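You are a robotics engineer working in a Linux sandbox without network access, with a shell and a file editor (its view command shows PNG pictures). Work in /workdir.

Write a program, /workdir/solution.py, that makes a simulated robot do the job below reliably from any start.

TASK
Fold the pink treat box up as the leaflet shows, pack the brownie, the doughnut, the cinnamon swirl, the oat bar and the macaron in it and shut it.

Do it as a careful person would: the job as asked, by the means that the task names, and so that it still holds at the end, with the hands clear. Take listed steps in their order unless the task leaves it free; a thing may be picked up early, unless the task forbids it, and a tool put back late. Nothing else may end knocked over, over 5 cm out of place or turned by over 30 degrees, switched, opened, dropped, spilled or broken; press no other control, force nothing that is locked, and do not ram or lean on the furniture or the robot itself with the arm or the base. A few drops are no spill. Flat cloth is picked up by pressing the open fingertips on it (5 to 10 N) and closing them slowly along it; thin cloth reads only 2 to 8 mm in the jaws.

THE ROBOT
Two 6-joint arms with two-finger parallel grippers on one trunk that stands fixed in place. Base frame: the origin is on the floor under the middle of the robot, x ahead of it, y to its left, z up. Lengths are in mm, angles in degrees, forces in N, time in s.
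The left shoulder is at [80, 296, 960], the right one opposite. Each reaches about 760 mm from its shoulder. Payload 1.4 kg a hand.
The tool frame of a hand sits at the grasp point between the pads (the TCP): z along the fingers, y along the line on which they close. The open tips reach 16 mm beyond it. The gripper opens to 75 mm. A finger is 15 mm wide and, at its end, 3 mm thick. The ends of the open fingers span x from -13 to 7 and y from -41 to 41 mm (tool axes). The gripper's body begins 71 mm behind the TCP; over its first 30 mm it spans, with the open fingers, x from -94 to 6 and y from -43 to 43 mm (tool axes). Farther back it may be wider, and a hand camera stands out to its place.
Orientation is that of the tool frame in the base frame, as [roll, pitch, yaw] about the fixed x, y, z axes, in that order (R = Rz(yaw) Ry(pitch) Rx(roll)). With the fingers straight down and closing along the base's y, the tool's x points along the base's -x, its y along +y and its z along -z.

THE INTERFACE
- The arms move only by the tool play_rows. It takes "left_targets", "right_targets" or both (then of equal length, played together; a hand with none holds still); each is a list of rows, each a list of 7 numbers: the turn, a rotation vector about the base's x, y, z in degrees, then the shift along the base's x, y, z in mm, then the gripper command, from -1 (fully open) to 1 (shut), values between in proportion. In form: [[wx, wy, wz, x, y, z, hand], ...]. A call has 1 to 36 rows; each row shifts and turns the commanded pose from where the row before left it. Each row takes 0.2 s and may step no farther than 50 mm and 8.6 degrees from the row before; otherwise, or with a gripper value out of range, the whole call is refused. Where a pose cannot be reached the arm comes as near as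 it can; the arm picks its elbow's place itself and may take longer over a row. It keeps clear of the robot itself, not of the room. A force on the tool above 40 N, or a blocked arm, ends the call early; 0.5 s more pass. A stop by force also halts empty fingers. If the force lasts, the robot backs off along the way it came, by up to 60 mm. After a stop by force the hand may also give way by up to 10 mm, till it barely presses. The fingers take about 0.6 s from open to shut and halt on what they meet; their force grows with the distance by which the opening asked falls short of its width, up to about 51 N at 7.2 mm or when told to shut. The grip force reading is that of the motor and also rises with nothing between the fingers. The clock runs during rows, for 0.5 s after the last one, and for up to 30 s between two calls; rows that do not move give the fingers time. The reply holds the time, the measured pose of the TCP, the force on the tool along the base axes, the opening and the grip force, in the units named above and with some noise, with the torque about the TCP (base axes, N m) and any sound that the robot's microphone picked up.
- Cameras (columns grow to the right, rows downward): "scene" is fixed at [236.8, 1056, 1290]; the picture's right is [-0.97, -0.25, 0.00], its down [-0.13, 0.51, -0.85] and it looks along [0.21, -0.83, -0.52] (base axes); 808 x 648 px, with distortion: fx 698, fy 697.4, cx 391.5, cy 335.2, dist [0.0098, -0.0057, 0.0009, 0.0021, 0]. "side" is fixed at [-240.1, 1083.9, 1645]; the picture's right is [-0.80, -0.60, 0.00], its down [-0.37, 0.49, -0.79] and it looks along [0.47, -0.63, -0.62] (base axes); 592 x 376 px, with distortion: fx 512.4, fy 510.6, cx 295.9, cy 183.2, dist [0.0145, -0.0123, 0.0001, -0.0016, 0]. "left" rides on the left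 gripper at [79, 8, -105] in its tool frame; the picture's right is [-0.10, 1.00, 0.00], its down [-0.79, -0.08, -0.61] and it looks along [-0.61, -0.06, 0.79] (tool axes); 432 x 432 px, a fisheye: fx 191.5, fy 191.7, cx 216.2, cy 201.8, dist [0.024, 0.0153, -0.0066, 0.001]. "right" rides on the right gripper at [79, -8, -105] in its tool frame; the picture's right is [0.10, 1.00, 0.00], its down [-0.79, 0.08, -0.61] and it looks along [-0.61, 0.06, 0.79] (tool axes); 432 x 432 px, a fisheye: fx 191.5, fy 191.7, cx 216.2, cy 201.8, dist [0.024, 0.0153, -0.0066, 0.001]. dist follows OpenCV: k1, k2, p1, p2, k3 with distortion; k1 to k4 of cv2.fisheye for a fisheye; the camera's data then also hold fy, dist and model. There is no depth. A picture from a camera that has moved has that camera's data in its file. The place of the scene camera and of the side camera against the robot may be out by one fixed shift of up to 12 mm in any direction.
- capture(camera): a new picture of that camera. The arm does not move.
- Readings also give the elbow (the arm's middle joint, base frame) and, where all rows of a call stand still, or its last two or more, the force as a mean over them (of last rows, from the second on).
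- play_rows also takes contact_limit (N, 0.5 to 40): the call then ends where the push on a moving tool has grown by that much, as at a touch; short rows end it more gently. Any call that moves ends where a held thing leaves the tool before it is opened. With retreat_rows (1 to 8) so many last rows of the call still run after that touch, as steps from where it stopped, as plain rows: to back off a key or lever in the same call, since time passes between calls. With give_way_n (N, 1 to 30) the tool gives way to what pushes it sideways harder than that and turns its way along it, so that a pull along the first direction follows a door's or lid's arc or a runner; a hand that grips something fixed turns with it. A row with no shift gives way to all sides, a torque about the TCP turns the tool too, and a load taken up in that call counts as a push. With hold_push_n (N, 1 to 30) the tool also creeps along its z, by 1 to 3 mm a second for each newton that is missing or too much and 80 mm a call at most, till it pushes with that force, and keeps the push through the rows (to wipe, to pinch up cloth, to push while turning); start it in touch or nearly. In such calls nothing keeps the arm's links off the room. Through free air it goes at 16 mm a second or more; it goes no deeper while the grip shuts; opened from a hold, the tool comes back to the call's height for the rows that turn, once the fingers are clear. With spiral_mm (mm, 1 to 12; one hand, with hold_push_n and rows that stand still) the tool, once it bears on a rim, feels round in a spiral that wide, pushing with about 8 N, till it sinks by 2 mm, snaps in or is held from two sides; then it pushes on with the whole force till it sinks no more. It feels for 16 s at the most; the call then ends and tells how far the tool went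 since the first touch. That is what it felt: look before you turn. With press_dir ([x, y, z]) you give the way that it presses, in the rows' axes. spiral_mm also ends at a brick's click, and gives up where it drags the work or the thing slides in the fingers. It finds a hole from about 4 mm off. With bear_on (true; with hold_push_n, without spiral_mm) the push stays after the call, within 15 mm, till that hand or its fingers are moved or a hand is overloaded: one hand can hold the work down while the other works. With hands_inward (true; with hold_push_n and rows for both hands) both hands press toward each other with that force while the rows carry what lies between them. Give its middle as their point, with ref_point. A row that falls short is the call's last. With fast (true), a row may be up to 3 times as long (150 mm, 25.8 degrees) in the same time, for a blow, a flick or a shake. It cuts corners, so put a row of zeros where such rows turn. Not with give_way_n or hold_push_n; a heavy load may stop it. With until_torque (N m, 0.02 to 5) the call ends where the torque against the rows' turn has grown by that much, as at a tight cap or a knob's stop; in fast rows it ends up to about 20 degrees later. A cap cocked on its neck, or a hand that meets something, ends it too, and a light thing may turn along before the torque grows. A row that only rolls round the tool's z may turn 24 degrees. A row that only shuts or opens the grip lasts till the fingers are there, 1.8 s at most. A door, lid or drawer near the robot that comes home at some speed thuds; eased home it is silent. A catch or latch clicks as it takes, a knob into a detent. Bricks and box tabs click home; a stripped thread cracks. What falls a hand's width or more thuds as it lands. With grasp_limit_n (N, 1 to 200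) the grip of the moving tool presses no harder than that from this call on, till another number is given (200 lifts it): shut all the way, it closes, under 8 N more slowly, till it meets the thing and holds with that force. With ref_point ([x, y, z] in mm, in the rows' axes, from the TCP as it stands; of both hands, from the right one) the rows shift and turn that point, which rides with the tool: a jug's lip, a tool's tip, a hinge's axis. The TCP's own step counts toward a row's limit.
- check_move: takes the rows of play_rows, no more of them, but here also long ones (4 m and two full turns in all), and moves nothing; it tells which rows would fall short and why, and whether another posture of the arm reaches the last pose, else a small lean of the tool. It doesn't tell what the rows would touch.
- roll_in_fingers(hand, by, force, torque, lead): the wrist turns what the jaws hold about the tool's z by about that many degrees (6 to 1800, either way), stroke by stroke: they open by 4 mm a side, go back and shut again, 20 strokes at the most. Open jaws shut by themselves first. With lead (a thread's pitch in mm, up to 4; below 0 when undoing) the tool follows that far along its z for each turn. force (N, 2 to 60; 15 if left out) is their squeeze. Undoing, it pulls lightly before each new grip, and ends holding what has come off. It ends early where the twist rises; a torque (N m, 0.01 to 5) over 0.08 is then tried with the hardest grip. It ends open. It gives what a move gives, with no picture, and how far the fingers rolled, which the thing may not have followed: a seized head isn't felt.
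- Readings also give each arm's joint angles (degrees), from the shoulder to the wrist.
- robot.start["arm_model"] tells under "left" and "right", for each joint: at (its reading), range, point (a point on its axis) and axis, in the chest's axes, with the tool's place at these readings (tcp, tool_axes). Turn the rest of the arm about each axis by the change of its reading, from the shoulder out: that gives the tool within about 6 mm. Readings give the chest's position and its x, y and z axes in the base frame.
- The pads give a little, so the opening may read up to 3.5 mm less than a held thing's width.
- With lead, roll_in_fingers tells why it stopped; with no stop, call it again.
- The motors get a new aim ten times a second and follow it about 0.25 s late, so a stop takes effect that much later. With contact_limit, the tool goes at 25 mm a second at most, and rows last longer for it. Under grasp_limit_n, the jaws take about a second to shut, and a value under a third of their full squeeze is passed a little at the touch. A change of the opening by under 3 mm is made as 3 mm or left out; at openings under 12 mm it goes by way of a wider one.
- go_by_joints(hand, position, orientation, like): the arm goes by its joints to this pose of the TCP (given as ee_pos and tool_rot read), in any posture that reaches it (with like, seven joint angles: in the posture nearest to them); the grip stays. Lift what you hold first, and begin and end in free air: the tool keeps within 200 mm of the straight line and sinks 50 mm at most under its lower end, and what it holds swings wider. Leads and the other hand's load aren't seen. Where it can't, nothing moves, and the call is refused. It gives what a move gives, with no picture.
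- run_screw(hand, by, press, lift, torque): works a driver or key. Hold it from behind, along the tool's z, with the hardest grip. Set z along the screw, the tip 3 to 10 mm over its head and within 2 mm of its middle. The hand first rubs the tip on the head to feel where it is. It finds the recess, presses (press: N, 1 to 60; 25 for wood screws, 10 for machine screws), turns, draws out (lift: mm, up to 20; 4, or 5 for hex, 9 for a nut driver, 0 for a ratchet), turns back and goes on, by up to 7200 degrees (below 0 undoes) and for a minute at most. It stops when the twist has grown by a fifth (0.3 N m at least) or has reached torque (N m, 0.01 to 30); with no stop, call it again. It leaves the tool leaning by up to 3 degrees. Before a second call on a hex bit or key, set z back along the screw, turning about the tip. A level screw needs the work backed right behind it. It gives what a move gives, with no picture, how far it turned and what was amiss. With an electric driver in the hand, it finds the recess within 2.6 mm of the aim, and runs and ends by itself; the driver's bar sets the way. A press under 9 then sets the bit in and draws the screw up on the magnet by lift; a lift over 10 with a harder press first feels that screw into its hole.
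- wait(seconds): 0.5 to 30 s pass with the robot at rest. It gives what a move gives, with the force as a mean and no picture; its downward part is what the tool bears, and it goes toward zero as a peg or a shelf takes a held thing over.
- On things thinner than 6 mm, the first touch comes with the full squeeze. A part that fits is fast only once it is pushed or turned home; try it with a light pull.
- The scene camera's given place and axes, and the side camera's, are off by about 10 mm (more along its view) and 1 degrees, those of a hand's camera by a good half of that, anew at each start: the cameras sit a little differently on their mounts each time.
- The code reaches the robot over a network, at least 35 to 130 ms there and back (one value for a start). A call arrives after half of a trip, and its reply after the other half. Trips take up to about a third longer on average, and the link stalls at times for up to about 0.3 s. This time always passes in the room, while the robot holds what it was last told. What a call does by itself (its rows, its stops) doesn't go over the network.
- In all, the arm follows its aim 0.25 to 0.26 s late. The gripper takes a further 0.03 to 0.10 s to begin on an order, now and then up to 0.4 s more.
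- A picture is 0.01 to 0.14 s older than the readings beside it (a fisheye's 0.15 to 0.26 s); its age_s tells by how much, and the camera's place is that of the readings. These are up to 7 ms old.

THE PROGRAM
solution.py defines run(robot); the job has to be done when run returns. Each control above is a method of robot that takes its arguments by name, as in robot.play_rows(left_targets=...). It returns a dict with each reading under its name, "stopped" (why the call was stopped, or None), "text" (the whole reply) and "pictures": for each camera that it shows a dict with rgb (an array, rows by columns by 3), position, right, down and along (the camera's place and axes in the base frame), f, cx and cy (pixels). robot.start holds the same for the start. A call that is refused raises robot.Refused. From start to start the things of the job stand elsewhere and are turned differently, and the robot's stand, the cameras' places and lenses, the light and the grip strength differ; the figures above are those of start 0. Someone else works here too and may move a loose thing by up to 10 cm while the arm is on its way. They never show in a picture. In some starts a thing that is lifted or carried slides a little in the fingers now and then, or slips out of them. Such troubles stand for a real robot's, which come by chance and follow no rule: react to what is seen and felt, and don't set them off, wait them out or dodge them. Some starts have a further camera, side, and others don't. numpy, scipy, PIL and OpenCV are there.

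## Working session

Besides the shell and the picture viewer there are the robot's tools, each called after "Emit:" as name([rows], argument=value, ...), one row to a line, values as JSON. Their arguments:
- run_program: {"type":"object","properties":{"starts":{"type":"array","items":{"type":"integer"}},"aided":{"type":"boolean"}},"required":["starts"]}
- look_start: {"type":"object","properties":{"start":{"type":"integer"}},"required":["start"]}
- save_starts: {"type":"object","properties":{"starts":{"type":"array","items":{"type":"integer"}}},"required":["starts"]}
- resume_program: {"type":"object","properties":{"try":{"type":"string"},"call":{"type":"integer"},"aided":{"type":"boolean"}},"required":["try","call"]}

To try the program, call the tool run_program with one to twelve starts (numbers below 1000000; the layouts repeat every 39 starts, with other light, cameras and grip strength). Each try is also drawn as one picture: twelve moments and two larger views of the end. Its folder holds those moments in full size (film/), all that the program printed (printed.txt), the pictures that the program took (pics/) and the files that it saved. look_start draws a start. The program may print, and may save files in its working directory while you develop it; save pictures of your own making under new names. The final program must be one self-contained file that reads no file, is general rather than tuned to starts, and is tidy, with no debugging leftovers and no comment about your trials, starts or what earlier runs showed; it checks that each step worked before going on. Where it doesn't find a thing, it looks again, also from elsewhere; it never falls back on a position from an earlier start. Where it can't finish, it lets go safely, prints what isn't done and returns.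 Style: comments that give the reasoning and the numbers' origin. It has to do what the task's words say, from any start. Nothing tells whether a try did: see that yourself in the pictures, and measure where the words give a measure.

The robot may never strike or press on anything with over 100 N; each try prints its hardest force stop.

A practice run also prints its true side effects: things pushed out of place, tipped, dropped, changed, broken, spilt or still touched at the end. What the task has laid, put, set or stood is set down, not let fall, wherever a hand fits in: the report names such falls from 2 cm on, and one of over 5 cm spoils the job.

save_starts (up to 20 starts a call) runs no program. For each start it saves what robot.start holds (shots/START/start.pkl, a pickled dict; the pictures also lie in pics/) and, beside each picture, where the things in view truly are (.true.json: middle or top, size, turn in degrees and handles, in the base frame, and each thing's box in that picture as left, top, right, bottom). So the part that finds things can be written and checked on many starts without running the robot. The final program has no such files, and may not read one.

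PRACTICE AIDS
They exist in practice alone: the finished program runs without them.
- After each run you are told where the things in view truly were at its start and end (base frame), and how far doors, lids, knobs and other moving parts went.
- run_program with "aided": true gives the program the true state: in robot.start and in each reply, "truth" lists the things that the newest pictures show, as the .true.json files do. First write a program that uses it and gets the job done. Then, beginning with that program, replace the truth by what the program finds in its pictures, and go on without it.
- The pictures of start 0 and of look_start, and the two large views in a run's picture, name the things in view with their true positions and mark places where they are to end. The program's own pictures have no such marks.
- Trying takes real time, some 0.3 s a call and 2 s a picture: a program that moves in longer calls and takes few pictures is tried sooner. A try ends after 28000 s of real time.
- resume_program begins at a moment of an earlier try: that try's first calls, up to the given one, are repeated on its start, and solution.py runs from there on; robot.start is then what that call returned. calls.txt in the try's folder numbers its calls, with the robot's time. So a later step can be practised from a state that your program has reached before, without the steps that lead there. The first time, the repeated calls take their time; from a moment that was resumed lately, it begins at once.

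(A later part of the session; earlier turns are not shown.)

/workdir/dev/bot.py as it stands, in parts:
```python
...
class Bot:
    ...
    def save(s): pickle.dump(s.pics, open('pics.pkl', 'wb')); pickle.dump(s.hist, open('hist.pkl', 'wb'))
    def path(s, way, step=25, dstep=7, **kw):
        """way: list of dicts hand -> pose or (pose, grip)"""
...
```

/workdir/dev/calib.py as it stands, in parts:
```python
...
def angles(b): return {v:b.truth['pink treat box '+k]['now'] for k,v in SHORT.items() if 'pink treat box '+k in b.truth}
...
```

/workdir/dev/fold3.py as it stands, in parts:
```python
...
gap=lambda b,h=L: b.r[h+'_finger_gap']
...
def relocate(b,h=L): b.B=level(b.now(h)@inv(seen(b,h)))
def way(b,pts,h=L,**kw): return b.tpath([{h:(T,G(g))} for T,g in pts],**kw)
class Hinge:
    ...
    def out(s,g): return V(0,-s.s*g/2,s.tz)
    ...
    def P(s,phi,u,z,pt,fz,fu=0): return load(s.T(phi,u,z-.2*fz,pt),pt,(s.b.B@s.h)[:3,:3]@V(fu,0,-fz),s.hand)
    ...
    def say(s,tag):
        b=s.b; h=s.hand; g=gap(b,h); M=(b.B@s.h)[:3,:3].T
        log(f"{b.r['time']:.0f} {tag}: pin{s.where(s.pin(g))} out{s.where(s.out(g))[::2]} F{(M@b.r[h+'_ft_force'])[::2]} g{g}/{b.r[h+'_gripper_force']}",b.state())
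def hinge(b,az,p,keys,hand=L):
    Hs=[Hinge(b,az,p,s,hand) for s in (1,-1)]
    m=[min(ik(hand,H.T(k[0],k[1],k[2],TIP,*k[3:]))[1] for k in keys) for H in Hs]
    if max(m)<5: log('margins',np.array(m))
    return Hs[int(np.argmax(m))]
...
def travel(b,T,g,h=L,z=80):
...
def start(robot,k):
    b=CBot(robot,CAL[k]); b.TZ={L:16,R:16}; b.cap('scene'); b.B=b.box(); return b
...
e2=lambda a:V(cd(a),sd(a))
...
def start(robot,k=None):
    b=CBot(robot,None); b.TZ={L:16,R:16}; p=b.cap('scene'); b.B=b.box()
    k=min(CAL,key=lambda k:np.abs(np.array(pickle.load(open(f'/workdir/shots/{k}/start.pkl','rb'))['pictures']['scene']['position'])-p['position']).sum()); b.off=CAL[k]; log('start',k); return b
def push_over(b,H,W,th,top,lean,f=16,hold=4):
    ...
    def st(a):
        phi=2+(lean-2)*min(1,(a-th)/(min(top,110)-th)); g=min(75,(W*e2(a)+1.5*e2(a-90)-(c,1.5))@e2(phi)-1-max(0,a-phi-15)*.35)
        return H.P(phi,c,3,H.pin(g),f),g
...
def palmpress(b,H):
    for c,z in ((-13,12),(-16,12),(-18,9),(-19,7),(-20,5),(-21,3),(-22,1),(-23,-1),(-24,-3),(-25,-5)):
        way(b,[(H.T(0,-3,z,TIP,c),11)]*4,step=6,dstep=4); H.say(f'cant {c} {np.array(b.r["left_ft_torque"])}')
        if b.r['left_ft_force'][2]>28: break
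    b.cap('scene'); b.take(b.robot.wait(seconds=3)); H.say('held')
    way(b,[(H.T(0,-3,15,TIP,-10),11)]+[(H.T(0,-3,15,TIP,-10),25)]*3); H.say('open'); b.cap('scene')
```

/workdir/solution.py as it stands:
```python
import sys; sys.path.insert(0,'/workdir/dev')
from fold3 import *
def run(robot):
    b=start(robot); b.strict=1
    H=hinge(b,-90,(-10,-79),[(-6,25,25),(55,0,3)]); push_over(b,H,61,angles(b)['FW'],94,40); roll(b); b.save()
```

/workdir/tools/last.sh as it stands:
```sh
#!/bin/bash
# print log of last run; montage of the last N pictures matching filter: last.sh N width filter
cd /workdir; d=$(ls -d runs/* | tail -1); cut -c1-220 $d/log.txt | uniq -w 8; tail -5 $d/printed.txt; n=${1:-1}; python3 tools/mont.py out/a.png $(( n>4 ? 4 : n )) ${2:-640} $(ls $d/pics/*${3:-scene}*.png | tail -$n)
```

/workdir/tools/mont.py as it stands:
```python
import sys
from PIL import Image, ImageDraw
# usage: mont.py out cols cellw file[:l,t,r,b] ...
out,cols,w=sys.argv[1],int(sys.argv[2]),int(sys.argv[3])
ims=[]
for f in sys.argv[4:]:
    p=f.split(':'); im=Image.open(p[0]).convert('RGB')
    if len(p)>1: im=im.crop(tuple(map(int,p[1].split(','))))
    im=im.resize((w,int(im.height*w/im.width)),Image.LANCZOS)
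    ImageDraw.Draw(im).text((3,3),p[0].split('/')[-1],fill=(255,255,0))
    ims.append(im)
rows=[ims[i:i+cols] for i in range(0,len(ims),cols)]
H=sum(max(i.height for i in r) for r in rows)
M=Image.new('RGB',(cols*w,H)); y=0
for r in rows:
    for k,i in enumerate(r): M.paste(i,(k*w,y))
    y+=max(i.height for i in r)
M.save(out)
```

```bash
cd /workdir; tools/last.sh 4 480
```

```text
start 33
258 pin: pin[-10.3   2.2   0.9] out[65.5  3.1] F[ 0.5 17.1] g74.8/0.1 box 391,272,741,0,t0 FW=20 WT=2 IW=84 LFE=89 RFE=89 LBE=84 RBE=88 LS=79 RS=80
260 push 42: pin[-7.7  2.8  1.4] out[51.2 15.7] F[ 3.1 18.1] g59.6/0.7 box 391,274,741,0,t0 FW=33 WT=2 IW=84 LFE=89 RFE=89 LBE=84 RBE=88 LS=79 RS=80
262 push 68: pin[-5.9  3.2  1.9] out[42.4 28.3] F[ 3.5 19.2] g54.0/16.6 box 391,276,742,0,t0 FW=47 WT=3 IW=88 LFE=89 RFE=89 LBE=84 RBE=88 LS=79 RS=80
264 push 94: pin[-7.1  3.   1.9] out[32.  39.3] F[ 5.2 19.6] g53.1/14.6 box 391,276,742,0,t0 FW=63 WT=3 IW=88 LFE=89 RFE=89 LBE=84 RBE=88 LS=79 RS=80
272 rest: pin[-12.3   0.5  14.4] out[63.7 13.9] F[-0.6 -1.1] g75.0/0.1 box 391,279,742,0,t0 FW=33 WT=1 IW=84 LFE=89 RFE=89 LBE=84 RBE=88 LS=79 RS=80
== roll
32.15223955637097 71.88368223116629
278 on 0.33: pin[ 5.3 -0.1 67.5] out[81.3 66.6] F[ 1.7 -1. ] g75.0/0.0 box 391,279,742,0,t0 FW=28 WT=1 IW=84 LFE=89 RFE=89 LBE=84 RBE=88 LS=79 RS=80
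279 on 0.66: pin[-19.9  -0.   62.1] out[56.1 61.2] F[ 1.1 -0.3] g75.0/0.0 box 391,279,742,0,t0 FW=28 WT=1 IW=84 LFE=89 RFE=89 LBE=84 RBE=88 LS=79 RS=80
281 on 1: pin[-44.5   0.5  56.6] out[31.5 56. ] F[ 0.5 -0.1] g75.0/0.0 box 392,287,742,-1,t0 FW=29 WT=2 IW=87 LFE=89 RFE=89 LBE=84 RBE=88 LS=79 RS=80
284 press 186: pin[-33.4   9.1  47.6] out[15.6 48.9] F[0.6 0.3] g48.1/0.4 box 398,313,742,-1,t0 FW=27 WT=2 IW=97 LFE=89 RFE=89 LBE=84 RBE=88 LS=79 RS=80
286 press 202: pin[-27.9  10.   39.1] out[18.2 41.1] F[0.3 2.3] g45.1/0.2 box 399,316,742,-1,t0 FW=20 WT=2 IW=100 LFE=89 RFE=89 LBE=84 RBE=88 LS=79 RS=80
288 press 219: pin[-21.1   9.7  30.5] out[19.  32.3] F[-1.2  1.3] g39.1/0.2 box 400,324,742,-1,t0 FW=23 WT=2 IW=87 LFE=89 RFE=89 LBE=84 RBE=88 LS=79 RS=80
291 press 237: pin[-12.    7.4  24.1] out[18.2 25.4] F[-0.7  0.7] g29.2/0.1 box 400,329,742,-2,t0 FW=26 WT=2 IW=84 LFE=89 RFE=89 LBE=84 RBE=88 LS=79 RS=80
293 shut: pin[-11.3   3.   17.2] out[ 3.4 17.1] F[0.6 6.1] g13.7/15.9 box 396,343,742,-1,t0 FW=20 WT=7 IW=77 LFE=89 RFE=88 LBE=84 RBE=88 LS=79 RS=80
295 cant -13 [ 0.1 -0.1 -0. ]: pin[-10.3   1.5  15.7] out[ 3.3 15.6] F[1.7 5.3] g12.6/10.9 box 396,343,742,-1,t0 FW=15 WT=8 IW=81 LFE=89 RFE=88 LBE=84 RBE=88 LS=79 RS=80
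296 cant -16 [ 0.1 -0.2 -0. ]: pin[-10.    1.4  15.1] out[ 3.6 15.1] F[1.5 4.7] g12.6/8.5 box 396,343,742,-1,t0 FW=13 WT=8 IW=83 LFE=89 RFE=88 LBE=84 RBE=88 LS=79 RS=80
STOP stopped in row 3 (left hand): the held thing left the tool; the commanded pose i
box 398,346,742,-2,t1 FW=6 WT=3 IW=92 LFE=89 RFE=88 LBE=84 RBE=88 LS=79 RS=80
```

```bash
cd /workdir; d=runs/056_start33; ls $d/pics | grep png; f=$(ls $d/pics/*scene*.png | sed -n 2p); python3 - <<E
import cv2
im=cv2.imread('$f'); print(im.shape)
E
python3 tools/mont.py out/a.png 1 1000 $f:200,130,620,480
```

```text
135_scene.png
137_left.png
144_scene.png
147_left.png
152_left.png
159_scene.png
163_scene.png
(648, 808, 3)
```

View /workdir/out/a.png

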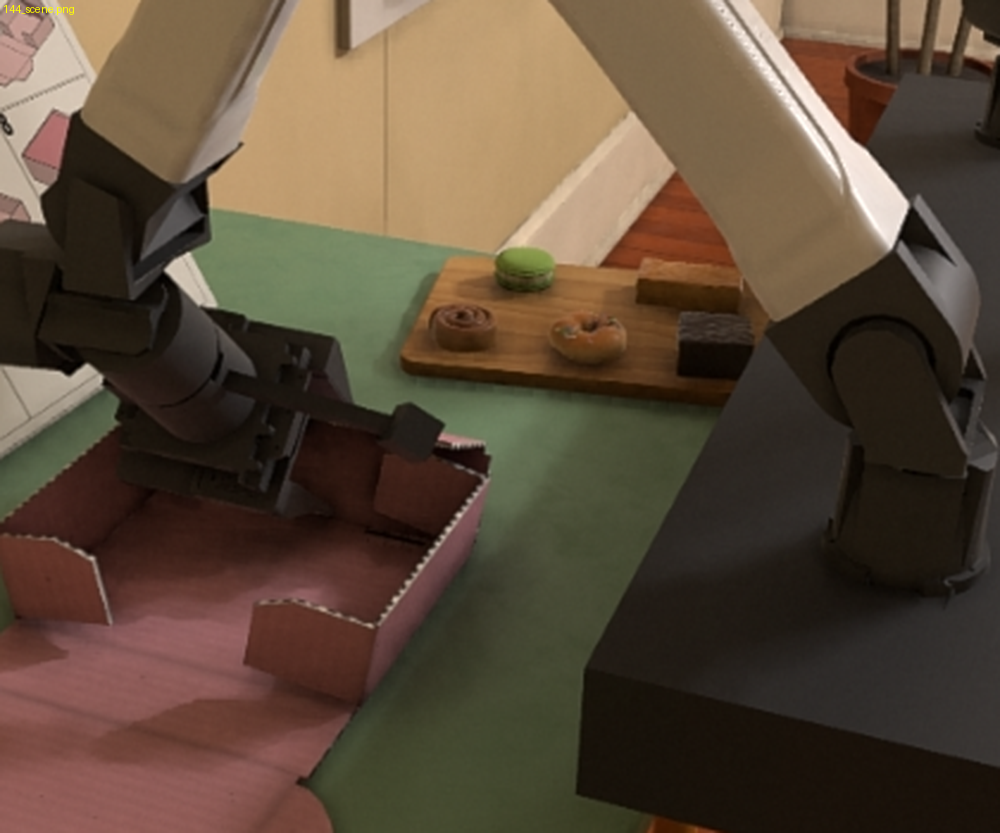

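```bash
cd /workdir; grep " 27[0-9]\." runs/056_start33/calls.txt; python3 - <<'E'
s=open('dev/fold3.py').read()
s=s.replace("max(0,a-phi-15)*.35)","3)")
open('dev/fold3.py','w').write(s)
E
sed -i 's/94,40/96,32/' solution.py
```

```text
114 272.5 s play_rows
115 274.1 s play_rows
116 274.2 s capture
117 276.0 s play_rows
118 277.6 s play_rows
119 279.1 s play_rows
```

Emit:
resume_program(try="056_start33", call=114, aided=true)

```text
start 33: the program ran to its end; ended at 319 s after 29 calls; force stops 1, the hardest at 48 N; side effects: treat box inner is still touched; picture: runs/057_start33/film.png
truly, at the start (base frame, mm): pink treat box middle [400.0, 278.0, 741.0], turned 7.0 degrees; brownie middle [222.0, -67.0, 766.0], turned -76.0 degrees; pink treat box inside top [400.0, 280.0, 743.0], turned 7.0 degrees; doughnut middle [305.0, -51.0, 763.0], turned -80.0 degrees; cinnamon swirl middle [389.0, -36.0, 763.0], turned -40.0 degrees; oat bar middle [263.0, -164.0, 763.0], turned 7.0 degrees; macaron middle [381.0, -142.0, 764.0], turned -80.0 degrees; pink treat box left front ear middle [292.0, 158.0, 741.0], turned to -0.0 degrees (shut 90.0, open 0.0); pink treat box wall top middle [418.0, 143.0, 741.0], turned to -0.0 degrees (shut 90.0, open 0.0); pink treat box front wall middle [414.0, 173.0, 741.0], turned to -0.0 degrees (shut 90.0, open 0.0); pink treat box inner wall middle [421.0, 114.0, 741.0], turned to -0.0 degrees (shut 90.0, open 0.0); pink treat box left side middle [278.0, 262.0, 741.0], turned to 0.0 degrees (shut 90.0, open 0.0); serving board middle [313.0, -106.0, 746.0], turned -80.0 degrees; pink treat box right front ear middle [536.0, 189.0, 741.0], turned to -0.0 degrees (shut 90.0, open 0.0); pink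 treat box left back ear middle [265.0, 366.0, 741.0], turned to 0.0 degrees (shut 90.0, open 0.0); pink treat box back wall middle [387.0, 383.0, 741.0], turned to -0.0 degrees (shut 90.0, open 0.0)
truly, at the end (base frame, mm): pink treat box middle [387.0, 294.0, 741.0], turned -1.0 degrees; brownie middle [222.0, -67.0, 766.0], turned -76.0 degrees; pink treat box inside top [387.0, 296.0, 743.0], turned -1.0 degrees; doughnut middle [305.0, -51.0, 763.0], turned -80.0 degrees; cinnamon swirl middle [389.0, -36.0, 763.0], turned -40.0 degrees; oat bar middle [263.0, -164.0, 763.0], turned 7.0 degrees; macaron middle [381.0, -142.0, 764.0], turned -80.0 degrees; pink treat box wall top middle [385.0, 215.0, 798.0], turned to 2.2 degrees (shut 90.0, open 0.0); pink treat box inner wall middle [386.0, 240.0, 794.0], turned to 104.9 degrees (shut 90.0, open 0.0); pink treat box left front ear middle [314.0, 238.0, 767.0], turned to 126.5 degrees (shut 90.0, open 0.0); pink treat box front wall middle [385.0, 215.0, 768.0], turned to 89.1 degrees (shut 90.0, open 0.0); pink treat box left side middle [291.0, 296.0, 768.0], turned to 92.0 degrees (shut 90.0, open 0.0); pink treat box right front ear middle [458.0, 235.0, 767.0], turned to 126.4 degrees (shut 90.0, open 0.0); pink treat box right side middle [483.0, 293.0, 768.0], turned to 92.0 degrees (shut 90.0, open 0.0); pink treat box left back ear middle [322.0, 374.0, 767.0], turned to 84.2 degrees (shut 90.0, open 0.0); pink treat box right back ear middle [455.0, 370.0, 767.0], turned to 88.2 degrees (shut 90.0, open 0.0)
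truly, parts that move: pink treat box left front ear turns from 90 (shut) to 0 (open) degrees: -0 at the start, -0 to 131.9 on the way, 126.5 at the end; pink treat box wall top turns from 90 (shut) to 0 (open) degrees: -0 at the start, -0 to 3.2 on the way, 2.2 at the end; pink treat box front wall turns from 90 (shut) to 0 (open) degrees: -0 at the start, -0 to 89.6 on the way, 89.1 at the end; pink treat box inner wall turns from 90 (shut) to 0 (open) degrees: -0 at the start, -0 to 106.6 on the way, 104.9 at the end; pink treat box left side turns from 90 (shut) to 0 (open) degrees: 0 at the start, 0 to 92 on the way, 92 at the end; pink treat box right front ear turns from 90 (shut) to 0 (open) degrees: -0 at the start, -0 to 126.4 on the way, 126.4 at the end; pink treat box left back ear turns from 90 (shut) to 0 (open) degrees: 0 at the start, 0 to 84.3 on the way, 84.2 at the end; pink treat box back wall turns from 90 (shut) to 0 (open) degrees: -0 at the start, -0 to -0 on the way, 0 at the end
```

```bash
cd /workdir; tools/last.sh 4 480 | sed 's/LBE=[0-9]* RBE=[0-9]* //'
```

```text
start 33
275 pin: pin[-15.1   1.8   1. ] out[60.8  3.4] F[ 0.8 15.2] g75.0/0.1 box 391,279,741,0,t0 FW=33 WT=1 IW=84 LFE=89 RFE=89 LS=79 RS=80
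277 push 51: pin[-13.4   2.5   1.5] out[44.7 12.8] F[ 2.3 17.6] g58.2/0.0 box 391,279,741,0,t0 FW=50 WT=1 IW=84 LFE=89 RFE=89 LS=79 RS=80
279 push 74: pin[-11.5   2.7   1.5] out[33.7 19.5] F[ 2.8 13.7] g47.7/0.0 box 391,280,741,0,t0 FW=70 WT=1 IW=84 LFE=89 RFE=89 LS=79 RS=80
281 push 96: pin[-10.9   3.    1.5] out[21.6 22.6] F[ 3.9 13.3] g37.8/0.1 box 391,280,741,0,t0 FW=90 WT=1 IW=84 LFE=90 RFE=90 LS=79 RS=80
289 rest: pin[-15.4   0.2  14.7] out[60.4 14.9] F[-0.5 -1.7] g74.8/0.1 box 391,281,742,0,t0 FW=49 IW=84 LFE=89 RFE=89 LS=79 RS=80
== roll
11.320115889454627 78.47106529844882
293 on 0.33: pin[-5.8  0.4 72.5] out[70.  72.8] F[1.8 0.6] g74.8/0.1 box 391,281,741,0,t0 FW=54 IW=98 LFE=89 LS=79 RS=80
295 on 0.66: pin[-24.1   0.   65.1] out[51.7 65.1] F[1.3 0.9] g74.8/0.0 box 391,286,742,0,t0 FW=63 IW=104 LFE=93 LS=79 RS=80
296 on 1: pin[-42.1  -0.1  57.6] out[33.7 57.9] F[1.1 1.2] g74.8/0.0 box 391,286,741,0,t0 FW=79 IW=102 LFE=116 LS=83 RS=83
299 press 184: pin[-38.    1.7  52.2] out[11.1 52.6] F[0.3 5.6] g48.1/1.4 box 391,281,741,-1,t0 FW=85 WT=3 IW=103 LFE=127 LS=89 RS=88
301 press 192: pin[-39.3   1.3  49. ] out[ 9.6 48.8] F[-1. 10.] g47.9/0.2 box 391,281,741,-1,t0 FW=89 WT=3 IW=103 LFE=132 LS=92 RS=91
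303 press 196: pin[-39.1   1.   48.5] out[ 8.9 48.3] F[-0.4 17.6] g47.0/12.6 box 391,281,741,0,t0 FW=89 WT=1 IW=105 LFE=131 LS=92 RS=92
305 press 197: pin[-38.9   1.   48.4] out[ 9.1 48.2] F[-0.6 15.7] g47.0/12.3 box 391,281,741,0,t0 FW=89 WT=1 IW=105 LFE=130 LS=92 RS=92
307 press 197: pin[-38.5   1.   48.4] out[ 9.3 48.2] F[-1.5 17.4] g46.8/11.6 box 391,281,741,0,t0 FW=88 WT=1 IW=105 LFE=130 LS=92 RS=92
310 press 198: pin[-38.1   1.1  48.2] out[ 9.7 48.1] F[-1.3 16.3] g46.8/11.1 box 391,281,741,0,t0 FW=88 WT=1 IW=106 LFE=129 LS=92 RS=92
312 press 198: pin[-37.6   1.   48. ] out[10.  47.9] F[-1.5 17.1] g46.6/10.5 box 391,281,741,0,t0 FW=88 WT=1 IW=106 LFE=128 LS=92 RS=92
314 press 199: pin[-37.3   1.1  47.9] out[10.3 47.8] F[-1.9 16.5] g46.6/10.6 box 391,281,741,0,t0 FW=88 WT=1 IW=106 LFE=128 LS=92 RS=92
316 press 199: pin[-37.2   1.2  47.8] out[10.4 47.8] F[-1.3 17.1] g46.6/10.7 box 391,281,741,0,t0 FW=88 WT=1 IW=106 LFE=127 LS=92 RS=92
318 press 199: pin[-37.1   1.2  47.7] out[10.5 47.7] F[-1.2 16.5] g46.6/10.0 box 391,281,741,0,t0 FW=88 WT=1 IW=107 LFE=126 LS=92 RS=92
STOP stopped in row 2 (left hand): the force on the tool passed its limit at 48 N (th
box 387,294,741,-1,t0 FW=89 WT=2 IW=105 LFE=126 LS=92 RS=92
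```

```bash
cd /workdir; grep " 28[5-9]\." runs/057_start33/calls.txt; cat >> dev/fold3.py <<'E'
def roll(b,X=-53,dl=5):
    H=hinge(b,-90,(X,-79),[(0,0,100),(0,0,15,-25)]); log('== roll')
    def T(fw,ab,g=56,up=0,f=0,du=0):
        pt=V(0,-H.s*g/2,H.tz-11+up); u,z=60*e2(fw)+(du,1.5)-1.5*e2(ab)
        return H.P(ab-180+dl,u,z,pt,f)
    A=angles(b); fw=A['FW']; ab=fw+A['WT']+A['IW']
    travel(b,T(fw,ab,up=30),75,L,110); relocate(b)
    way(b,[(T(fw,ab),75)]+[(T(fw,ab),0)]*5,step=10,grasp_limit_n=20); H.say('grip')
    for x in (((fw+63)/2,(ab+167)/2,0,-2),(63,167,0,-5),(72,178,1,-8),(80,183,3,-10),(90,183,7,-14),(90,168,9,-14)):
        way(b,[(T(*x[:2],f=x[2],du=x[3]),0)],step=6,dstep=5); H.say(f'carry {x[0]:.0f}')
    relocate(b); b.cap('scene'); H.say('there')
    for ab in (185,200,215,225):
        way(b,[(T(90,ab,f=10,du=-4),0)]*2,step=6,dstep=4); H.say(f'tilt {ab}')
    for phi,z in ((35,38),(22,30),(10,22),(0,16),(0,15)):
        g=max(9,gap(b)-8); way(b,[(H.P(phi,0,56,V(0,-H.s*g/2,H.tz-(56-z)/cd(phi)),6),0)]*2,step=6,dstep=4); H.say(f'down {z}')
    b.cap('scene'); palmpress(b,H)
E
cat > solution.py <<'E'
import sys; sys.path.insert(0,'/workdir/dev')
from fold3 import *
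def run(robot):
    b=start(robot); b.strict=1
    roll(b); b.save()
E
```

```text
122 285.2 s wait
123 285.2 s capture
124 288.6 s play_rows
```

Emit:
resume_program(try="057_start33", call=124, aided=true)

```text
start 33: the program ran to its end; ended at 310 s after 15 calls; force stops 0; side effects: treat box roll is still touched; treat box inner is still touched; treat box left front ear is still touched; picture: runs/058_start33/film.png
truly, at the start (base frame, mm): pink treat box middle [400.0, 278.0, 741.0], turned 7.0 degrees; brownie middle [222.0, -67.0, 766.0], turned -76.0 degrees; pink treat box inside top [400.0, 280.0, 743.0], turned 7.0 degrees; doughnut middle [305.0, -51.0, 763.0], turned -80.0 degrees; cinnamon swirl middle [389.0, -36.0, 763.0], turned -40.0 degrees; oat bar middle [263.0, -164.0, 763.0], turned 7.0 degrees; macaron middle [381.0, -142.0, 764.0], turned -80.0 degrees; pink treat box left front ear middle [292.0, 158.0, 741.0], turned to -0.0 degrees (shut 90.0, open 0.0); pink treat box wall top middle [418.0, 143.0, 741.0], turned to -0.0 degrees (shut 90.0, open 0.0); pink treat box front wall middle [414.0, 173.0, 741.0], turned to -0.0 degrees (shut 90.0, open 0.0); pink treat box inner wall middle [421.0, 114.0, 741.0], turned to -0.0 degrees (shut 90.0, open 0.0); pink treat box left side middle [278.0, 262.0, 741.0], turned to 0.0 degrees (shut 90.0, open 0.0); serving board middle [313.0, -106.0, 746.0], turned -80.0 degrees; pink treat box right front ear middle [536.0, 189.0, 741.0], turned to -0.0 degrees (shut 90.0, open 0.0); pink treat box left back ear middle [265.0, 366.0, 741.0], turned to 0.0 degrees (shut 90.0, open 0.0); pink treat box back wall middle [387.0, 383.0, 741.0], turned to -0.0 degrees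 (shut 90.0, open 0.0)
truly, at the end (base frame, mm): pink treat box middle [403.0, 375.0, 747.0], turned -2.0 degrees; brownie middle [222.0, -67.0, 766.0], turned -76.0 degrees; pink treat box inside top [403.0, 376.0, 748.0], turned -2.0 degrees; doughnut middle [305.0, -51.0, 763.0], turned -80.0 degrees; cinnamon swirl middle [389.0, -36.0, 763.0], turned -40.0 degrees; oat bar middle [263.0, -164.0, 763.0], turned 7.0 degrees; macaron middle [381.0, -142.0, 764.0], turned -80.0 degrees; pink treat box left front ear middle [321.0, 293.0, 776.0], turned to 76.2 degrees (shut 90.0, open 0.0); pink treat box inner wall middle [400.0, 283.0, 807.0], turned to 84.4 degrees (shut 90.0, open 0.0); pink treat box wall top middle [399.0, 264.0, 788.0], turned to 1.7 degrees (shut 90.0, open 0.0); pink treat box front wall middle [400.0, 281.0, 763.0], turned to 59.0 degrees (shut 90.0, open 0.0); pink treat box left side middle [298.0, 377.0, 772.0], turned to 69.7 degrees (shut 90.0, open 0.0); pink treat box right front ear middle [473.0, 294.0, 773.0], turned to 89.1 degrees (shut 90.0, open 0.0); pink treat box left back ear middle [328.0, 454.0, 787.0], turned to 84.2 degrees (shut 90.0, open 0.0); pink treat box right side middle [504.0, 369.0, 773.0], turned to 79.7 degrees (shut 90.0, open 0.0); pink treat box right back ear middle [479.0, 446.0, 783.0], turned to 88.1 degrees (shut 90.0, open 0.0)
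truly, parts that move: pink treat box left front ear turns from 90 (shut) to 0 (open) degrees: -0 at the start, -0 to 114.7 on the way, 76.2 at the end; pink treat box wall top turns from 90 (shut) to 0 (open) degrees: -0 at the start, -0 to 2.2 on the way, 1.7 at the end; pink treat box front wall turns from 90 (shut) to 0 (open) degrees: -0 at the start, -0 to 89.6 on the way, 59 at the end; pink treat box inner wall turns from 90 (shut) to 0 (open) degrees: -0 at the start, -0 to 103.2 on the way, 84.4 at the end; pink treat box left side turns from 90 (shut) to 0 (open) degrees: 0 at the start, 0 to 83 on the way, 69.7 at the end; pink treat box right front ear turns from 90 (shut) to 0 (open) degrees: -0 at the start, -0 to 112.4 on the way, 89.1 at the end; pink treat box left back ear turns from 90 (shut) to 0 (open) degrees: 0 at the start, 0 to 84.3 on the way, 84.2 at the end; pink treat box back wall turns from 90 (shut) to 0 (open) degrees: -0 at the start, -0 to 0.8 on the way, 0 at the end
```

```bash
cd /workdir; tools/last.sh 4 480 | sed 's/LBE=[0-9]* RBE=[0-9]* //'
```

```text
start 33
== roll
297 grip: pin[-8.5 -0.3 75.6] out[32.9 38.4] F[1.2 0.7] g54.6/17.0 box 392,282,742,0,t0 FW=47 IW=86 LFE=89 RFE=89 LS=79 RS=80
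298 carry 56: pin[-23.5  -0.2  65.8] out[26.6 41.7] F[ 1.3 -0.1] g54.6/15.6 box 392,284,742,0,t0 FW=55 WT=1 IW=93 LFE=89 RFE=89 LS=79 RS=80
300 carry 63: pin[-34.4   0.3  52.9] out[20.6 44.5] F[ 1.3 -0.3] g54.6/17.1 box 392,288,742,0,t0 FW=61 WT=2 IW=103 LFE=89 RFE=89 LBE=84 LS=79 RS=80
301 carry 72: pin[-44.2   1.   45.6] out[11.3 47.7] F[1.  0.2] g54.6/16.7 box 392,290,741,0,t0 FW=72 WT=2 IW=103 LFE=104 RFE=102 LBE=84 LS=80 RS=80
302 carry 80: pin[-53.5   1.5  42.8] out[ 1.7 49.5] F[1.3 0.7] g54.6/17.4 box 393,295,742,-1,t0 FW=76 WT=2 IW=103 LFE=112 RFE=109 LBE=84 LS=82 RS=82
303 carry 90: pin[-66.3   2.8  42. ] out[-11.2  48.9] F[1.8 4.4] g54.6/16.8 box 394,306,741,0,t0 FW=77 WT=2 IW=103 LFE=112 RFE=110 LBE=84 LS=82 RS=82
305 carry 90: pin[-69.5   3.7  54.3] out[-14.4  46.9] F[-0.2  0. ] g54.6/16.6 box 396,323,744,0,t1 FW=61 WT=2 IW=103 LFE=90 RFE=89 LBE=84 LS=79 RS=80 BW=1
305 there: pin[-27.5  -1.7  54.3] out[27.6 46.9] F[-0.2  0. ] g54.6/16.6 box 396,323,744,0,t1 FW=61 WT=2 IW=103 LFE=90 RFE=89 LBE=84 LS=79 RS=80 BW=1
307 tilt 185: pin[-56.    0.8  40.4] out[-1.1 48.9] F[2.6 6.1] g54.6/17.4 box 398,336,741,-1,t0 FW=79 WT=2 IW=103 LFE=115 RFE=112 LBE=84 LS=83 RS=83
STOP stopped in row 5 (left hand): the held thing left the tool; the commanded pose i
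box 403,375,746,-2,t3 FW=58 WT=2 IW=84 LFE=76 RFE=89 LS=70 RS=80
```

```bash
cd /workdir; python3 - <<'E'
s=open('dev/fold3.py').read()
s=s.replace("(80,183,3,-10),(90,183,7,-14),(90,168,9,-14))","(80,186,3,-9),(84,189,14,-9),(90,189,14,-13),(90,180,14,-14),(90,168,14,-14))").replace("T(90,ab,f=10,du=-4)","T(90,ab,f=14,du=-6)")
s=s.replace("for ab in (185,200,215,225):","for ab in (178,190,200):").replace("((35,38),(22,30),(10,22),(0,16),(0,15))","((12,40),(0,35),(0,30),(0,25),(0,20),(0,16),(0,14))")
open('dev/fold3.py','w').write(s)
E
```

```text
(no output)
```

Emit:
resume_program(try="057_start33", call=124, aided=true)

```text
start 33: the program ran to its end; ended at 317 s after 21 calls; force stops 0; side effects: treat box roll is still touched; treat box left front ear is still touched; treat box inner is still touched; picture: runs/059_start33/film.png
truly, at the start (base frame, mm): pink treat box middle [400.0, 278.0, 741.0], turned 7.0 degrees; brownie middle [222.0, -67.0, 766.0], turned -76.0 degrees; pink treat box inside top [400.0, 280.0, 743.0], turned 7.0 degrees; doughnut middle [305.0, -51.0, 763.0], turned -80.0 degrees; cinnamon swirl middle [389.0, -36.0, 763.0], turned -40.0 degrees; oat bar middle [263.0, -164.0, 763.0], turned 7.0 degrees; macaron middle [381.0, -142.0, 764.0], turned -80.0 degrees; pink treat box left front ear middle [292.0, 158.0, 741.0], turned to -0.0 degrees (shut 90.0, open 0.0); pink treat box wall top middle [418.0, 143.0, 741.0], turned to -0.0 degrees (shut 90.0, open 0.0); pink treat box front wall middle [414.0, 173.0, 741.0], turned to -0.0 degrees (shut 90.0, open 0.0); pink treat box inner wall middle [421.0, 114.0, 741.0], turned to -0.0 degrees (shut 90.0, open 0.0); pink treat box left side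 middle [278.0, 262.0, 741.0], turned to 0.0 degrees (shut 90.0, open 0.0); serving board middle [313.0, -106.0, 746.0], turned -80.0 degrees; pink treat box right front ear middle [536.0, 189.0, 741.0], turned to -0.0 degrees (shut 90.0, open 0.0); pink treat box left back ear middle [265.0, 366.0, 741.0], turned to 0.0 degrees (shut 90.0, open 0.0); pink treat box back wall middle [387.0, 383.0, 741.0], turned to -0.0 degrees (shut 90.0, open 0.0)
truly, at the end (base frame, mm): pink treat box middle [395.0, 340.0, 743.0], turned 0.0 degrees; brownie middle [222.0, -67.0, 766.0], turned -76.0 degrees; pink treat box inside top [395.0, 342.0, 745.0], turned 0.0 degrees; doughnut middle [305.0, -51.0, 763.0], turned -80.0 degrees; cinnamon swirl middle [389.0, -36.0, 763.0], turned -40.0 degrees; oat bar middle [263.0, -164.0, 763.0], turned 7.0 degrees; macaron middle [381.0, -142.0, 764.0], turned -80.0 degrees; pink treat box left front ear middle [319.0, 260.0, 774.0], turned to 81.2 degrees (shut 90.0, open 0.0); pink treat box wall top middle [394.0, 236.0, 792.0], turned to -2.1 degrees (shut 90.0, open 0.0); pink treat box front wall middle [394.0, 249.0, 765.0], turned to 64.4 degrees (shut 90.0, open 0.0); pink treat box inner wall middle [394.0, 246.0, 818.0], turned to 55.9 degrees (shut 90.0, open 0.0); pink treat box left side middle [291.0, 341.0, 769.0], turned to 75.2 degrees (shut 90.0, open 0.0); pink treat box right front ear middle [466.0, 263.0, 773.0], turned to 88.3 degrees (shut 90.0, open 0.0); pink treat box left back ear middle [320.0, 419.0, 778.0], turned to 84.1 degrees (shut 90.0, open 0.0); pink treat box right side middle [496.0, 339.0, 770.0], turned to 79.6 degrees (shut 90.0, open 0.0); pink treat box back wall middle [395.0, 446.0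, 745.0], turned to -1.9 degrees (shut 90.0, open 0.0)
truly, parts that move: pink treat box left front ear turns from 90 (shut) to 0 (open) degrees: -0 at the start, -0 to 123.8 on the way, 81.2 at the end; pink treat box wall top turns from 90 (shut) to 0 (open) degrees: -0 at the start, -2.1 to 4.7 on the way, -2.1 at the end; pink treat box front wall turns from 90 (shut) to 0 (open) degrees: -0 at the start, -0 to 90.6 on the way, 64.4 at the end; pink treat box inner wall turns from 90 (shut) to 0 (open) degrees: -0 at the start, -0 to 103.7 on the way, 55.9 at the end; pink treat box left side turns from 90 (shut) to 0 (open) degrees: 0 at the start, 0 to 86.8 on the way, 75.2 at the end; pink treat box right front ear turns from 90 (shut) to 0 (open) degrees: -0 at the start, -0 to 120.9 on the way, 88.3 at the end; pink treat box left back ear turns from 90 (shut) to 0 (open) degrees: 0 at the start, 0 to 84.2 on the way, 84.1 at the end; pink treat box back wall turns from 90 (shut) to 0 (open) degrees: -0 at the start, -1.9 to 0.2 on the way, -1.9 at the end
```

```bash
cd /workdir; tools/last.sh 4 480 | sed 's/LBE=[0-9]* RBE=[0-9]* //'
```

```text
start 33
== roll
297 grip: pin[-8.4  0.  75.2] out[33.1 37.9] F[0.4 0.7] g54.8/17.0 box 392,283,742,0,t0 FW=47 IW=87 LFE=89 RFE=89 LS=79 RS=80
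298 carry 56: pin[-23.3  -0.2  65.8] out[26.8 41.8] F[ 1.4 -0.1] g54.6/16.4 box 392,284,742,0,t0 FW=55 WT=1 IW=94 LFE=89 RFE=89 LS=79 RS=80
300 carry 63: pin[-33.6   0.7  52.7] out[21.4 44.3] F[ 1.5 -0.3] g54.6/16.9 box 392,288,742,0,t0 FW=61 WT=2 IW=104 LFE=89 RFE=89 LBE=84 LS=79 RS=80
301 carry 72: pin[-44.1   0.4  46. ] out[11.5 47.9] F[1.1 2. ] g54.6/16.5 box 391,290,741,0,t0 FW=72 WT=2 IW=103 LFE=105 RFE=103 LBE=84 LS=80 RS=81
302 carry 80: pin[-51.9   1.   41. ] out[ 3.  50.3] F[1.  3.6] g54.6/17.2 box 392,291,741,0,t0 FW=80 WT=2 IW=103 LFE=117 RFE=114 LBE=84 LS=84 RS=84
303 carry 84: pin[-56.7   0.8  36.6] out[-2.4 48.3] F[ 0.3 15.6] g54.6/17.0 box 392,291,741,0,t0 FW=84 WT=2 IW=103 LFE=124 RFE=121 LBE=84 LS=87 RS=86
304 carry 90: pin[-61.2   1.   36. ] out[-7.1 49.2] F[ 3.1 10.1] g54.6/16.9 box 392,291,741,0,t0 FW=89 WT=2 IW=100 LFE=110 RFE=103 LBE=84 LS=84 RS=83
305 carry 90: pin[-62.4   1.1  42.2] out[-6.9 48. ] F[2.2 8. ] g54.8/17.8 box 392,291,741,0,t0 FW=88 WT=2 IW=94 LFE=90 RFE=89 LBE=84 LS=79 RS=80
306 carry 90: pin[-61.7   1.7  51.5] out[-6.1 46.6] F[1.  7.9] g54.8/18.2 box 392,295,742,0,t0 FW=81 IW=92 LFE=89 RFE=89 LBE=84 LS=79 RS=80
306 there: pin[-45.6  -0.8  51.5] out[10.  46.6] F[1.  7.9] g54.8/18.2 box 392,295,742,0,t0 FW=81 IW=92 LFE=89 RFE=89 LBE=84 LS=79 RS=80
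308 tilt 178: pin[-57.1   0.1  44.6] out[-1.4 47.4] F[1.9 8.1] g54.8/18.4 box 393,298,741,0,t0 FW=90 WT=-0 IW=92 LFE=90 RFE=90 LBE=84 LS=79 RS=80
309 tilt 190: pin[-57.5   0.8  34. ] out[-3.5 47.1] F[3.4 9.8] g54.6/17.4 box 394,302,741,0,t0 FW=91 WT=4 IW=98 LFE=91 RFE=91 LBE=84 LS=80 RS=80
311 tilt 200: pin[-52.5   0.8  25.5] out[-2.3 47.4] F[2.  9.3] g53.8/16.5 box 394,303,741,0,t0 FW=91 WT=5 IW=100 LFE=91 RFE=91 LBE=84 LS=80 RS=80
313 down 40: pin[-44.3   0.3  31.7] out[ 9.3 43.7] F[-1.5 12.4] g54.0/17.3 box 394,302,754,0,t9 FW=89 WT=4 IW=102 LFE=89 RFE=89 LBE=84 LS=80 RS=80 BW=-2
314 down 35: pin[-39.5   0.5  37.2] out[15.4 40. ] F[ 2.4 14.8] g54.0/17.9 box 394,298,768,0,t20 FW=89 WT=3 IW=103 LFE=90 RFE=90 LBE=84 LS=80 RS=80 BW=-2
STOP stopped in row 2 (left hand): the held thing left the tool; the commanded pose i
box 394,341,743,0,t1 FW=61 WT=-2 IW=60 LFE=80 RFE=88 LBE=84 LS=76 RS=80 BW=-1
```

```bash
cd /workdir; grep " 30[6-9]\." runs/059_start33/calls.txt; cat >> dev/fold3.py <<'E'
def down(b,H):
    for z in (42,35,28,21,15,12):
        g=np.sqrt(54.6**2-min(45,48-z)**2); g=min(g,gap(b))
        way(b,[(H.P(0,-1,z,H.out(g),16),0)]*4,step=4,dstep=4,grasp_limit_n=10); H.say(f'down {z}')
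    for g in np.linspace(gap(b),10,5)[1:]:
        way(b,[(H.P(0,1,12,H.out(g),4),g)]*5,step=6,grasp_limit_n=200); H.say(f'shut {g:.0f}')
    b.cap('scene'); palmpress(b,H)
E
cat > solution.py <<'E'
import sys; sys.path.insert(0,'/workdir/dev')
from fold3 import *
def run(robot):
    b=start(robot); b.strict=1; relocate(b)
    down(b,hinge(b,-90,(-53,-79),[(0,0,100),(0,0,15,-25)])); b.save()
E
```

```text
136 306.3 s play_rows
137 306.3 s capture
138 306.4 s capture
139 307.8 s play_rows
140 309.2 s play_rows
```

Emit:
resume_program(try="059_start33", call=139, aided=true)

```text
start 33: the program ran to its end; ended at 332 s after 18 calls; force stops 0; side effects: treat box is still touched; treat box front is still touched; treat box roll is still touched; treat box inner is still touched; picture: runs/060_start33/film.png
truly, at the start (base frame, mm): pink treat box middle [400.0, 278.0, 741.0], turned 7.0 degrees; brownie middle [222.0, -67.0, 766.0], turned -76.0 degrees; pink treat box inside top [400.0, 280.0, 743.0], turned 7.0 degrees; doughnut middle [305.0, -51.0, 763.0], turned -80.0 degrees; cinnamon swirl middle [389.0, -36.0, 763.0], turned -40.0 degrees; oat bar middle [263.0, -164.0, 763.0], turned 7.0 degrees; macaron middle [381.0, -142.0, 764.0], turned -80.0 degrees; pink treat box left front ear middle [292.0, 158.0, 741.0], turned to -0.0 degrees (shut 90.0, open 0.0); pink treat box wall top middle [418.0, 143.0, 741.0], turned to -0.0 degrees (shut 90.0, open 0.0); pink treat box front wall middle [414.0, 173.0, 741.0], turned to -0.0 degrees (shut 90.0, open 0.0); pink treat box inner wall middle [421.0, 114.0, 741.0], turned to -0.0 degrees (shut 90.0, open 0.0); pink treat box left side middle [278.0, 262.0, 741.0], turned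 to 0.0 degrees (shut 90.0, open 0.0); serving board middle [313.0, -106.0, 746.0], turned -80.0 degrees; pink treat box right front ear middle [536.0, 189.0, 741.0], turned to -0.0 degrees (shut 90.0, open 0.0); pink treat box left back ear middle [265.0, 366.0, 741.0], turned to 0.0 degrees (shut 90.0, open 0.0); pink treat box back wall middle [387.0, 383.0, 741.0], turned to -0.0 degrees (shut 90.0, open 0.0)
truly, at the end (base frame, mm): pink treat box middle [405.0, 291.0, 752.0], turned -2.0 degrees; brownie middle [222.0, -67.0, 766.0], turned -76.0 degrees; pink treat box inside top [405.0, 292.0, 754.0], turned -2.0 degrees; doughnut middle [305.0, -51.0, 763.0], turned -80.0 degrees; cinnamon swirl middle [389.0, -36.0, 763.0], turned -40.0 degrees; oat bar middle [263.0, -164.0, 763.0], turned 7.0 degrees; macaron middle [381.0, -142.0, 764.0], turned -80.0 degrees; pink treat box left front ear middle [335.0, 215.0, 783.0], turned to 89.2 degrees (shut 90.0, open 0.0); pink treat box front wall middle [405.0, 209.0, 775.0], turned to 87.4 degrees (shut 90.0, open 0.0); pink treat box inner wall middle [407.0, 230.0, 797.0], turned to 120.0 degrees (shut 90.0, open 0.0); pink treat box wall top middle [407.0, 206.0, 805.0], turned to -1.3 degrees (shut 90.0, open 0.0); pink treat box left side middle [308.0, 292.0, 786.0], turned to 84.4 degrees (shut 90.0, open 0.0); pink treat box right front ear middle [475.0, 211.0, 773.0], turned to 89.2 degrees (shut 90.0, open 0.0); pink treat box left back ear middle [340.0, 370.0, 790.0], turned to 84.2 degrees (shut 90.0, open 0.0); pink treat box right side middle [506.0, 287.0, 772.0], turned to 84.4 degrees (shut 90.0, open 0.0); pink treat box back wall middle [408.0, 396.0, 757.0], turned to -1.9 degrees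 (shut 90.0, open 0.0)
truly, parts that move: pink treat box left front ear turns from 90 (shut) to 0 (open) degrees: -0 at the start, -0 to 123.8 on the way, 89.2 at the end; pink treat box wall top turns from 90 (shut) to 0 (open) degrees: -0 at the start, -1.3 to 4.6 on the way, -1.3 at the end; pink treat box front wall turns from 90 (shut) to 0 (open) degrees: -0 at the start, -0 to 90.4 on the way, 87.4 at the end; pink treat box inner wall turns from 90 (shut) to 0 (open) degrees: -0 at the start, -0 to 120 on the way, 120 at the end; pink treat box left side turns from 90 (shut) to 0 (open) degrees: 0 at the start, 0 to 86.8 on the way, 84.4 at the end; pink treat box right front ear turns from 90 (shut) to 0 (open) degrees: -0 at the start, -0 to 90 on the way, 89.2 at the end; pink treat box left back ear turns from 90 (shut) to 0 (open) degrees: 0 at the start, 0 to 84.2 on the way, 84.2 at the end; pink treat box back wall turns from 90 (shut) to 0 (open) degrees: -0 at the start, -2.1 to 0.2 on the way, -1.9 at the end
```

```bash
cd /workdir; tools/last.sh 4 480 | sed 's/LBE=[0-9]* RBE=[0-9]* //'
```

```text
start 33
310 down 42: pin[-61.    4.1  33.4] out[-5.8 32.2] F[1.8 7.5] g54.2/7.8 box 397,306,741,-1,t0 FW=90 IW=103 LFE=90 RFE=90 LBE=84 LS=80 RS=80
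312 down 35: pin[-62.3   6.5  26.3] out[-7.4 24.5] F[1.3 5.6] g54.0/6.0 box 399,308,742,-1,t0 FW=90 WT=2 IW=105 LFE=90 RFE=90 LBE=84 LS=80 RS=80
313 down 28: pin[-61.6   7.7  18.8] out[-7.8 16.9] F[1.7 4.9] g52.9/6.4 box 399,308,742,-1,t0 FW=90 WT=3 IW=106 LFE=90 RFE=90 LBE=84 LS=81 RS=81 BW=-0
315 down 21: pin[-60.5   8.7  12.2] out[-7.6 10.2] F[1.6 5.9] g51.9/6.3 box 400,309,743,-1,t1 FW=90 WT=4 IW=108 LFE=90 RFE=90 LBE=84 LS=81 RS=81 BW=-1
316 down 15: pin[-58.1   9.7   5.8] out[-6.6  3.6] F[-0.1  5.2] g50.6/6.2 box 400,309,744,-1,t2 FW=90 WT=4 IW=109 LFE=90 RFE=90 LBE=84 LS=81 RS=81 BW=-2
318 down 12: pin[-58.2   9.6   3.6] out[-7.1  1.4] F[0.4 8.1] g50.2/9.5 box 400,309,744,-1,t2 FW=90 WT=5 IW=110 LFE=90 RFE=90 LBE=84 LS=82 RS=82 BW=-2
320 shut 40: pin[-54.8   8.    5.8] out[-5.   3.6] F[-0.6 -0.4] g48.9/50.7 box 399,307,745,-1,t2 FW=89 WT=2 IW=113 LFE=90 RFE=90 LBE=84 LS=82 RS=82 BW=-2
322 shut 30: pin[-48.7   7.8   6.2] out[0.8 4. ] F[-0.4  0.9] g48.5/47.6 box 399,301,746,-1,t2 FW=89 WT=2 IW=114 LFE=89 RFE=89 LBE=84 LS=82 RS=82 BW=-2
323 shut 20: pin[-43.9   9.    7.1] out[5.3 5. ] F[0.1 0.2] g48.3/46.7 box 400,297,747,-1,t2 FW=89 WT=2 IW=114 LFE=89 RFE=89 LBE=84 LS=83 RS=83 BW=-2
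325 shut 10: pin[-38.6   8.9   7.1] out[10.2  5.2] F[ 0.  -0.4] g47.9/55.4 box 400,292,747,-1,t2 FW=88 WT=0 IW=116 LFE=89 RFE=89 LBE=84 LS=83 RS=83 BW=-2
327 cant -13 [-0.1 -0.8  0. ]: pin[-37.    7.8  12.2] out[10.6 10.1] F[-0.9  6.9] g46.6/47.9 box 404,291,751,-1,t4 FW=88 WT=-1 IW=118 LFE=89 RFE=89 LBE=84 LS=84 RS=84 BW=-2
328 cant -16 [-0.2 -0.8  0. ]: pin[-36.9   6.9  12.8] out[10.4 10.8] F[-0.6  6. ] g46.4/47.0 box 404,291,750,-2,t4 FW=88 WT=-1 IW=119 LFE=89 RFE=89 LBE=84 LS=84 RS=84 BW=-2
330 cant -18 [-0.4 -2.1  0. ]: pin[-36.9   6.8  14. ] out[10.2 12.3] F[-0.3 15.3] g46.2/45.8 box 405,291,751,-1,t4 FW=88 WT=-1 IW=119 LFE=89 RFE=89 LBE=84 LS=84 RS=84 BW=-2
STOP stopped in row 4 (left hand): the arm was blocked; the commanded pose is now the
box 405,291,752,-2,t5 FW=87 WT=-1 IW=120 LFE=89 RFE=89 LBE=84 LS=84 RS=84 BW=-2
```

```bash
cd /workdir; python3 - <<'E'
s=open('dev/fold3.py').read()
s=s.replace("for z in (42,35,28,21,15,12):","for z in (46,41,36,30,24,18,14):").replace("(H.P(0,-1,z,H.out(g),16),0)]*4,step=4,dstep=4,grasp_limit_n=10)","(H.P(0,2,z,H.out(g),16),0)]*6,step=4,dstep=4,grasp_limit_n=24)")
open('dev/fold3.py','w').write(s)
E
```

```text
(no output)
```

Emit:
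resume_program(try="059_start33", call=139, aided=true)

```text
start 33: the program ran to its end; ended at 334 s after 18 calls; force stops 0; side effects: treat box front is still touched; treat box inner is still touched; treat box roll is still touched; picture: runs/061_start33/film.png
truly, at the start (base frame, mm): pink treat box middle [400.0, 278.0, 741.0], turned 7.0 degrees; brownie middle [222.0, -67.0, 766.0], turned -76.0 degrees; pink treat box inside top [400.0, 280.0, 743.0], turned 7.0 degrees; doughnut middle [305.0, -51.0, 763.0], turned -80.0 degrees; cinnamon swirl middle [389.0, -36.0, 763.0], turned -40.0 degrees; oat bar middle [263.0, -164.0, 763.0], turned 7.0 degrees; macaron middle [381.0, -142.0, 764.0], turned -80.0 degrees; pink treat box left front ear middle [292.0, 158.0, 741.0], turned to -0.0 degrees (shut 90.0, open 0.0); pink treat box wall top middle [418.0, 143.0, 741.0], turned to -0.0 degrees (shut 90.0, open 0.0); pink treat box front wall middle [414.0, 173.0, 741.0], turned to -0.0 degrees (shut 90.0, open 0.0); pink treat box inner wall middle [421.0, 114.0, 741.0], turned to -0.0 degrees (shut 90.0, open 0.0); pink treat box left side middle [278.0, 262.0, 741.0], turned to 0.0 degrees (shut 90.0, open 0.0); serving board middle [313.0, -106.0, 746.0], turned -80.0 degrees; pink treat box right front ear middle [536.0, 189.0, 741.0], turned to -0.0 degrees (shut 90.0, open 0.0); pink treat box left back ear middle [265.0, 366.0, 741.0], turned to 0.0 degrees (shut 90.0, open 0.0); pink treat box back wall middle [387.0, 383.0, 741.0], turned to -0.0 degrees (shut 90.0, open 0.0)
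truly, at the end (base frame, mm): pink treat box middle [408.0, 307.0, 744.0], turned -1.0 degrees; brownie middle [222.0, -67.0, 766.0], turned -76.0 degrees; pink treat box inside top [408.0, 309.0, 746.0], turned -1.0 degrees; doughnut middle [305.0, -51.0, 763.0], turned -80.0 degrees; cinnamon swirl middle [389.0, -36.0, 763.0], turned -40.0 degrees; oat bar middle [263.0, -164.0, 763.0], turned 7.0 degrees; macaron middle [381.0, -142.0, 764.0], turned -80.0 degrees; pink treat box left front ear middle [339.0, 233.0, 773.0], turned to 90.0 degrees (shut 90.0, open 0.0); pink treat box front wall middle [407.0, 228.0, 770.0], turned to 90.5 degrees (shut 90.0, open 0.0); pink treat box inner wall middle [407.0, 235.0, 774.0], turned to 120.7 degrees (shut 90.0, open 0.0); pink treat box wall top middle [408.0, 231.0, 799.0], turned to 56.4 degrees (shut 90.0, open 0.0); pink treat box left side middle [311.0, 310.0, 773.0], turned to 87.8 degrees (shut 90.0, open 0.0); pink treat box right front ear middle [475.0, 230.0, 770.0], turned to 90.0 degrees (shut 90.0, open 0.0); pink treat box left back ear middle [342.0, 387.0, 774.0], turned to 84.2 degrees (shut 90.0, open 0.0); pink treat box right side middle [506.0, 305.0, 769.0], turned to 87.8 degrees (shut 90.0, open 0.0); pink treat box back wall middle [411.0, 413.0, 745.0], turned to -0.4 degrees (shut 90.0, open 0.0)
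truly, parts that move: pink treat box left front ear turns from 90 (shut) to 0 (open) degrees: -0 at the start, -0 to 90 on the way, 90 at the end; pink treat box wall top turns from 90 (shut) to 0 (open) degrees: -0 at the start, -3.7 to 56.4 on the way, 56.4 at the end; pink treat box front wall turns from 90 (shut) to 0 (open) degrees: -0 at the start, -0 to 90.6 on the way, 90.5 at the end; pink treat box inner wall turns from 90 (shut) to 0 (open) degrees: -0 at the start, -0 to 130 on the way, 120.7 at the end; pink treat box left side turns from 90 (shut) to 0 (open) degrees: 0 at the start, 0 to 87.8 on the way, 87.8 at the end; pink treat box right front ear turns from 90 (shut) to 0 (open) degrees: -0 at the start, -0 to 90 on the way, 90 at the end; pink treat box left back ear turns from 90 (shut) to 0 (open) degrees: 0 at the start, 0 to 84.2 on the way, 84.2 at the end; pink treat box back wall turns from 90 (shut) to 0 (open) degrees: -0 at the start, -2.5 to -0 on the way, -0.4 at the end
```

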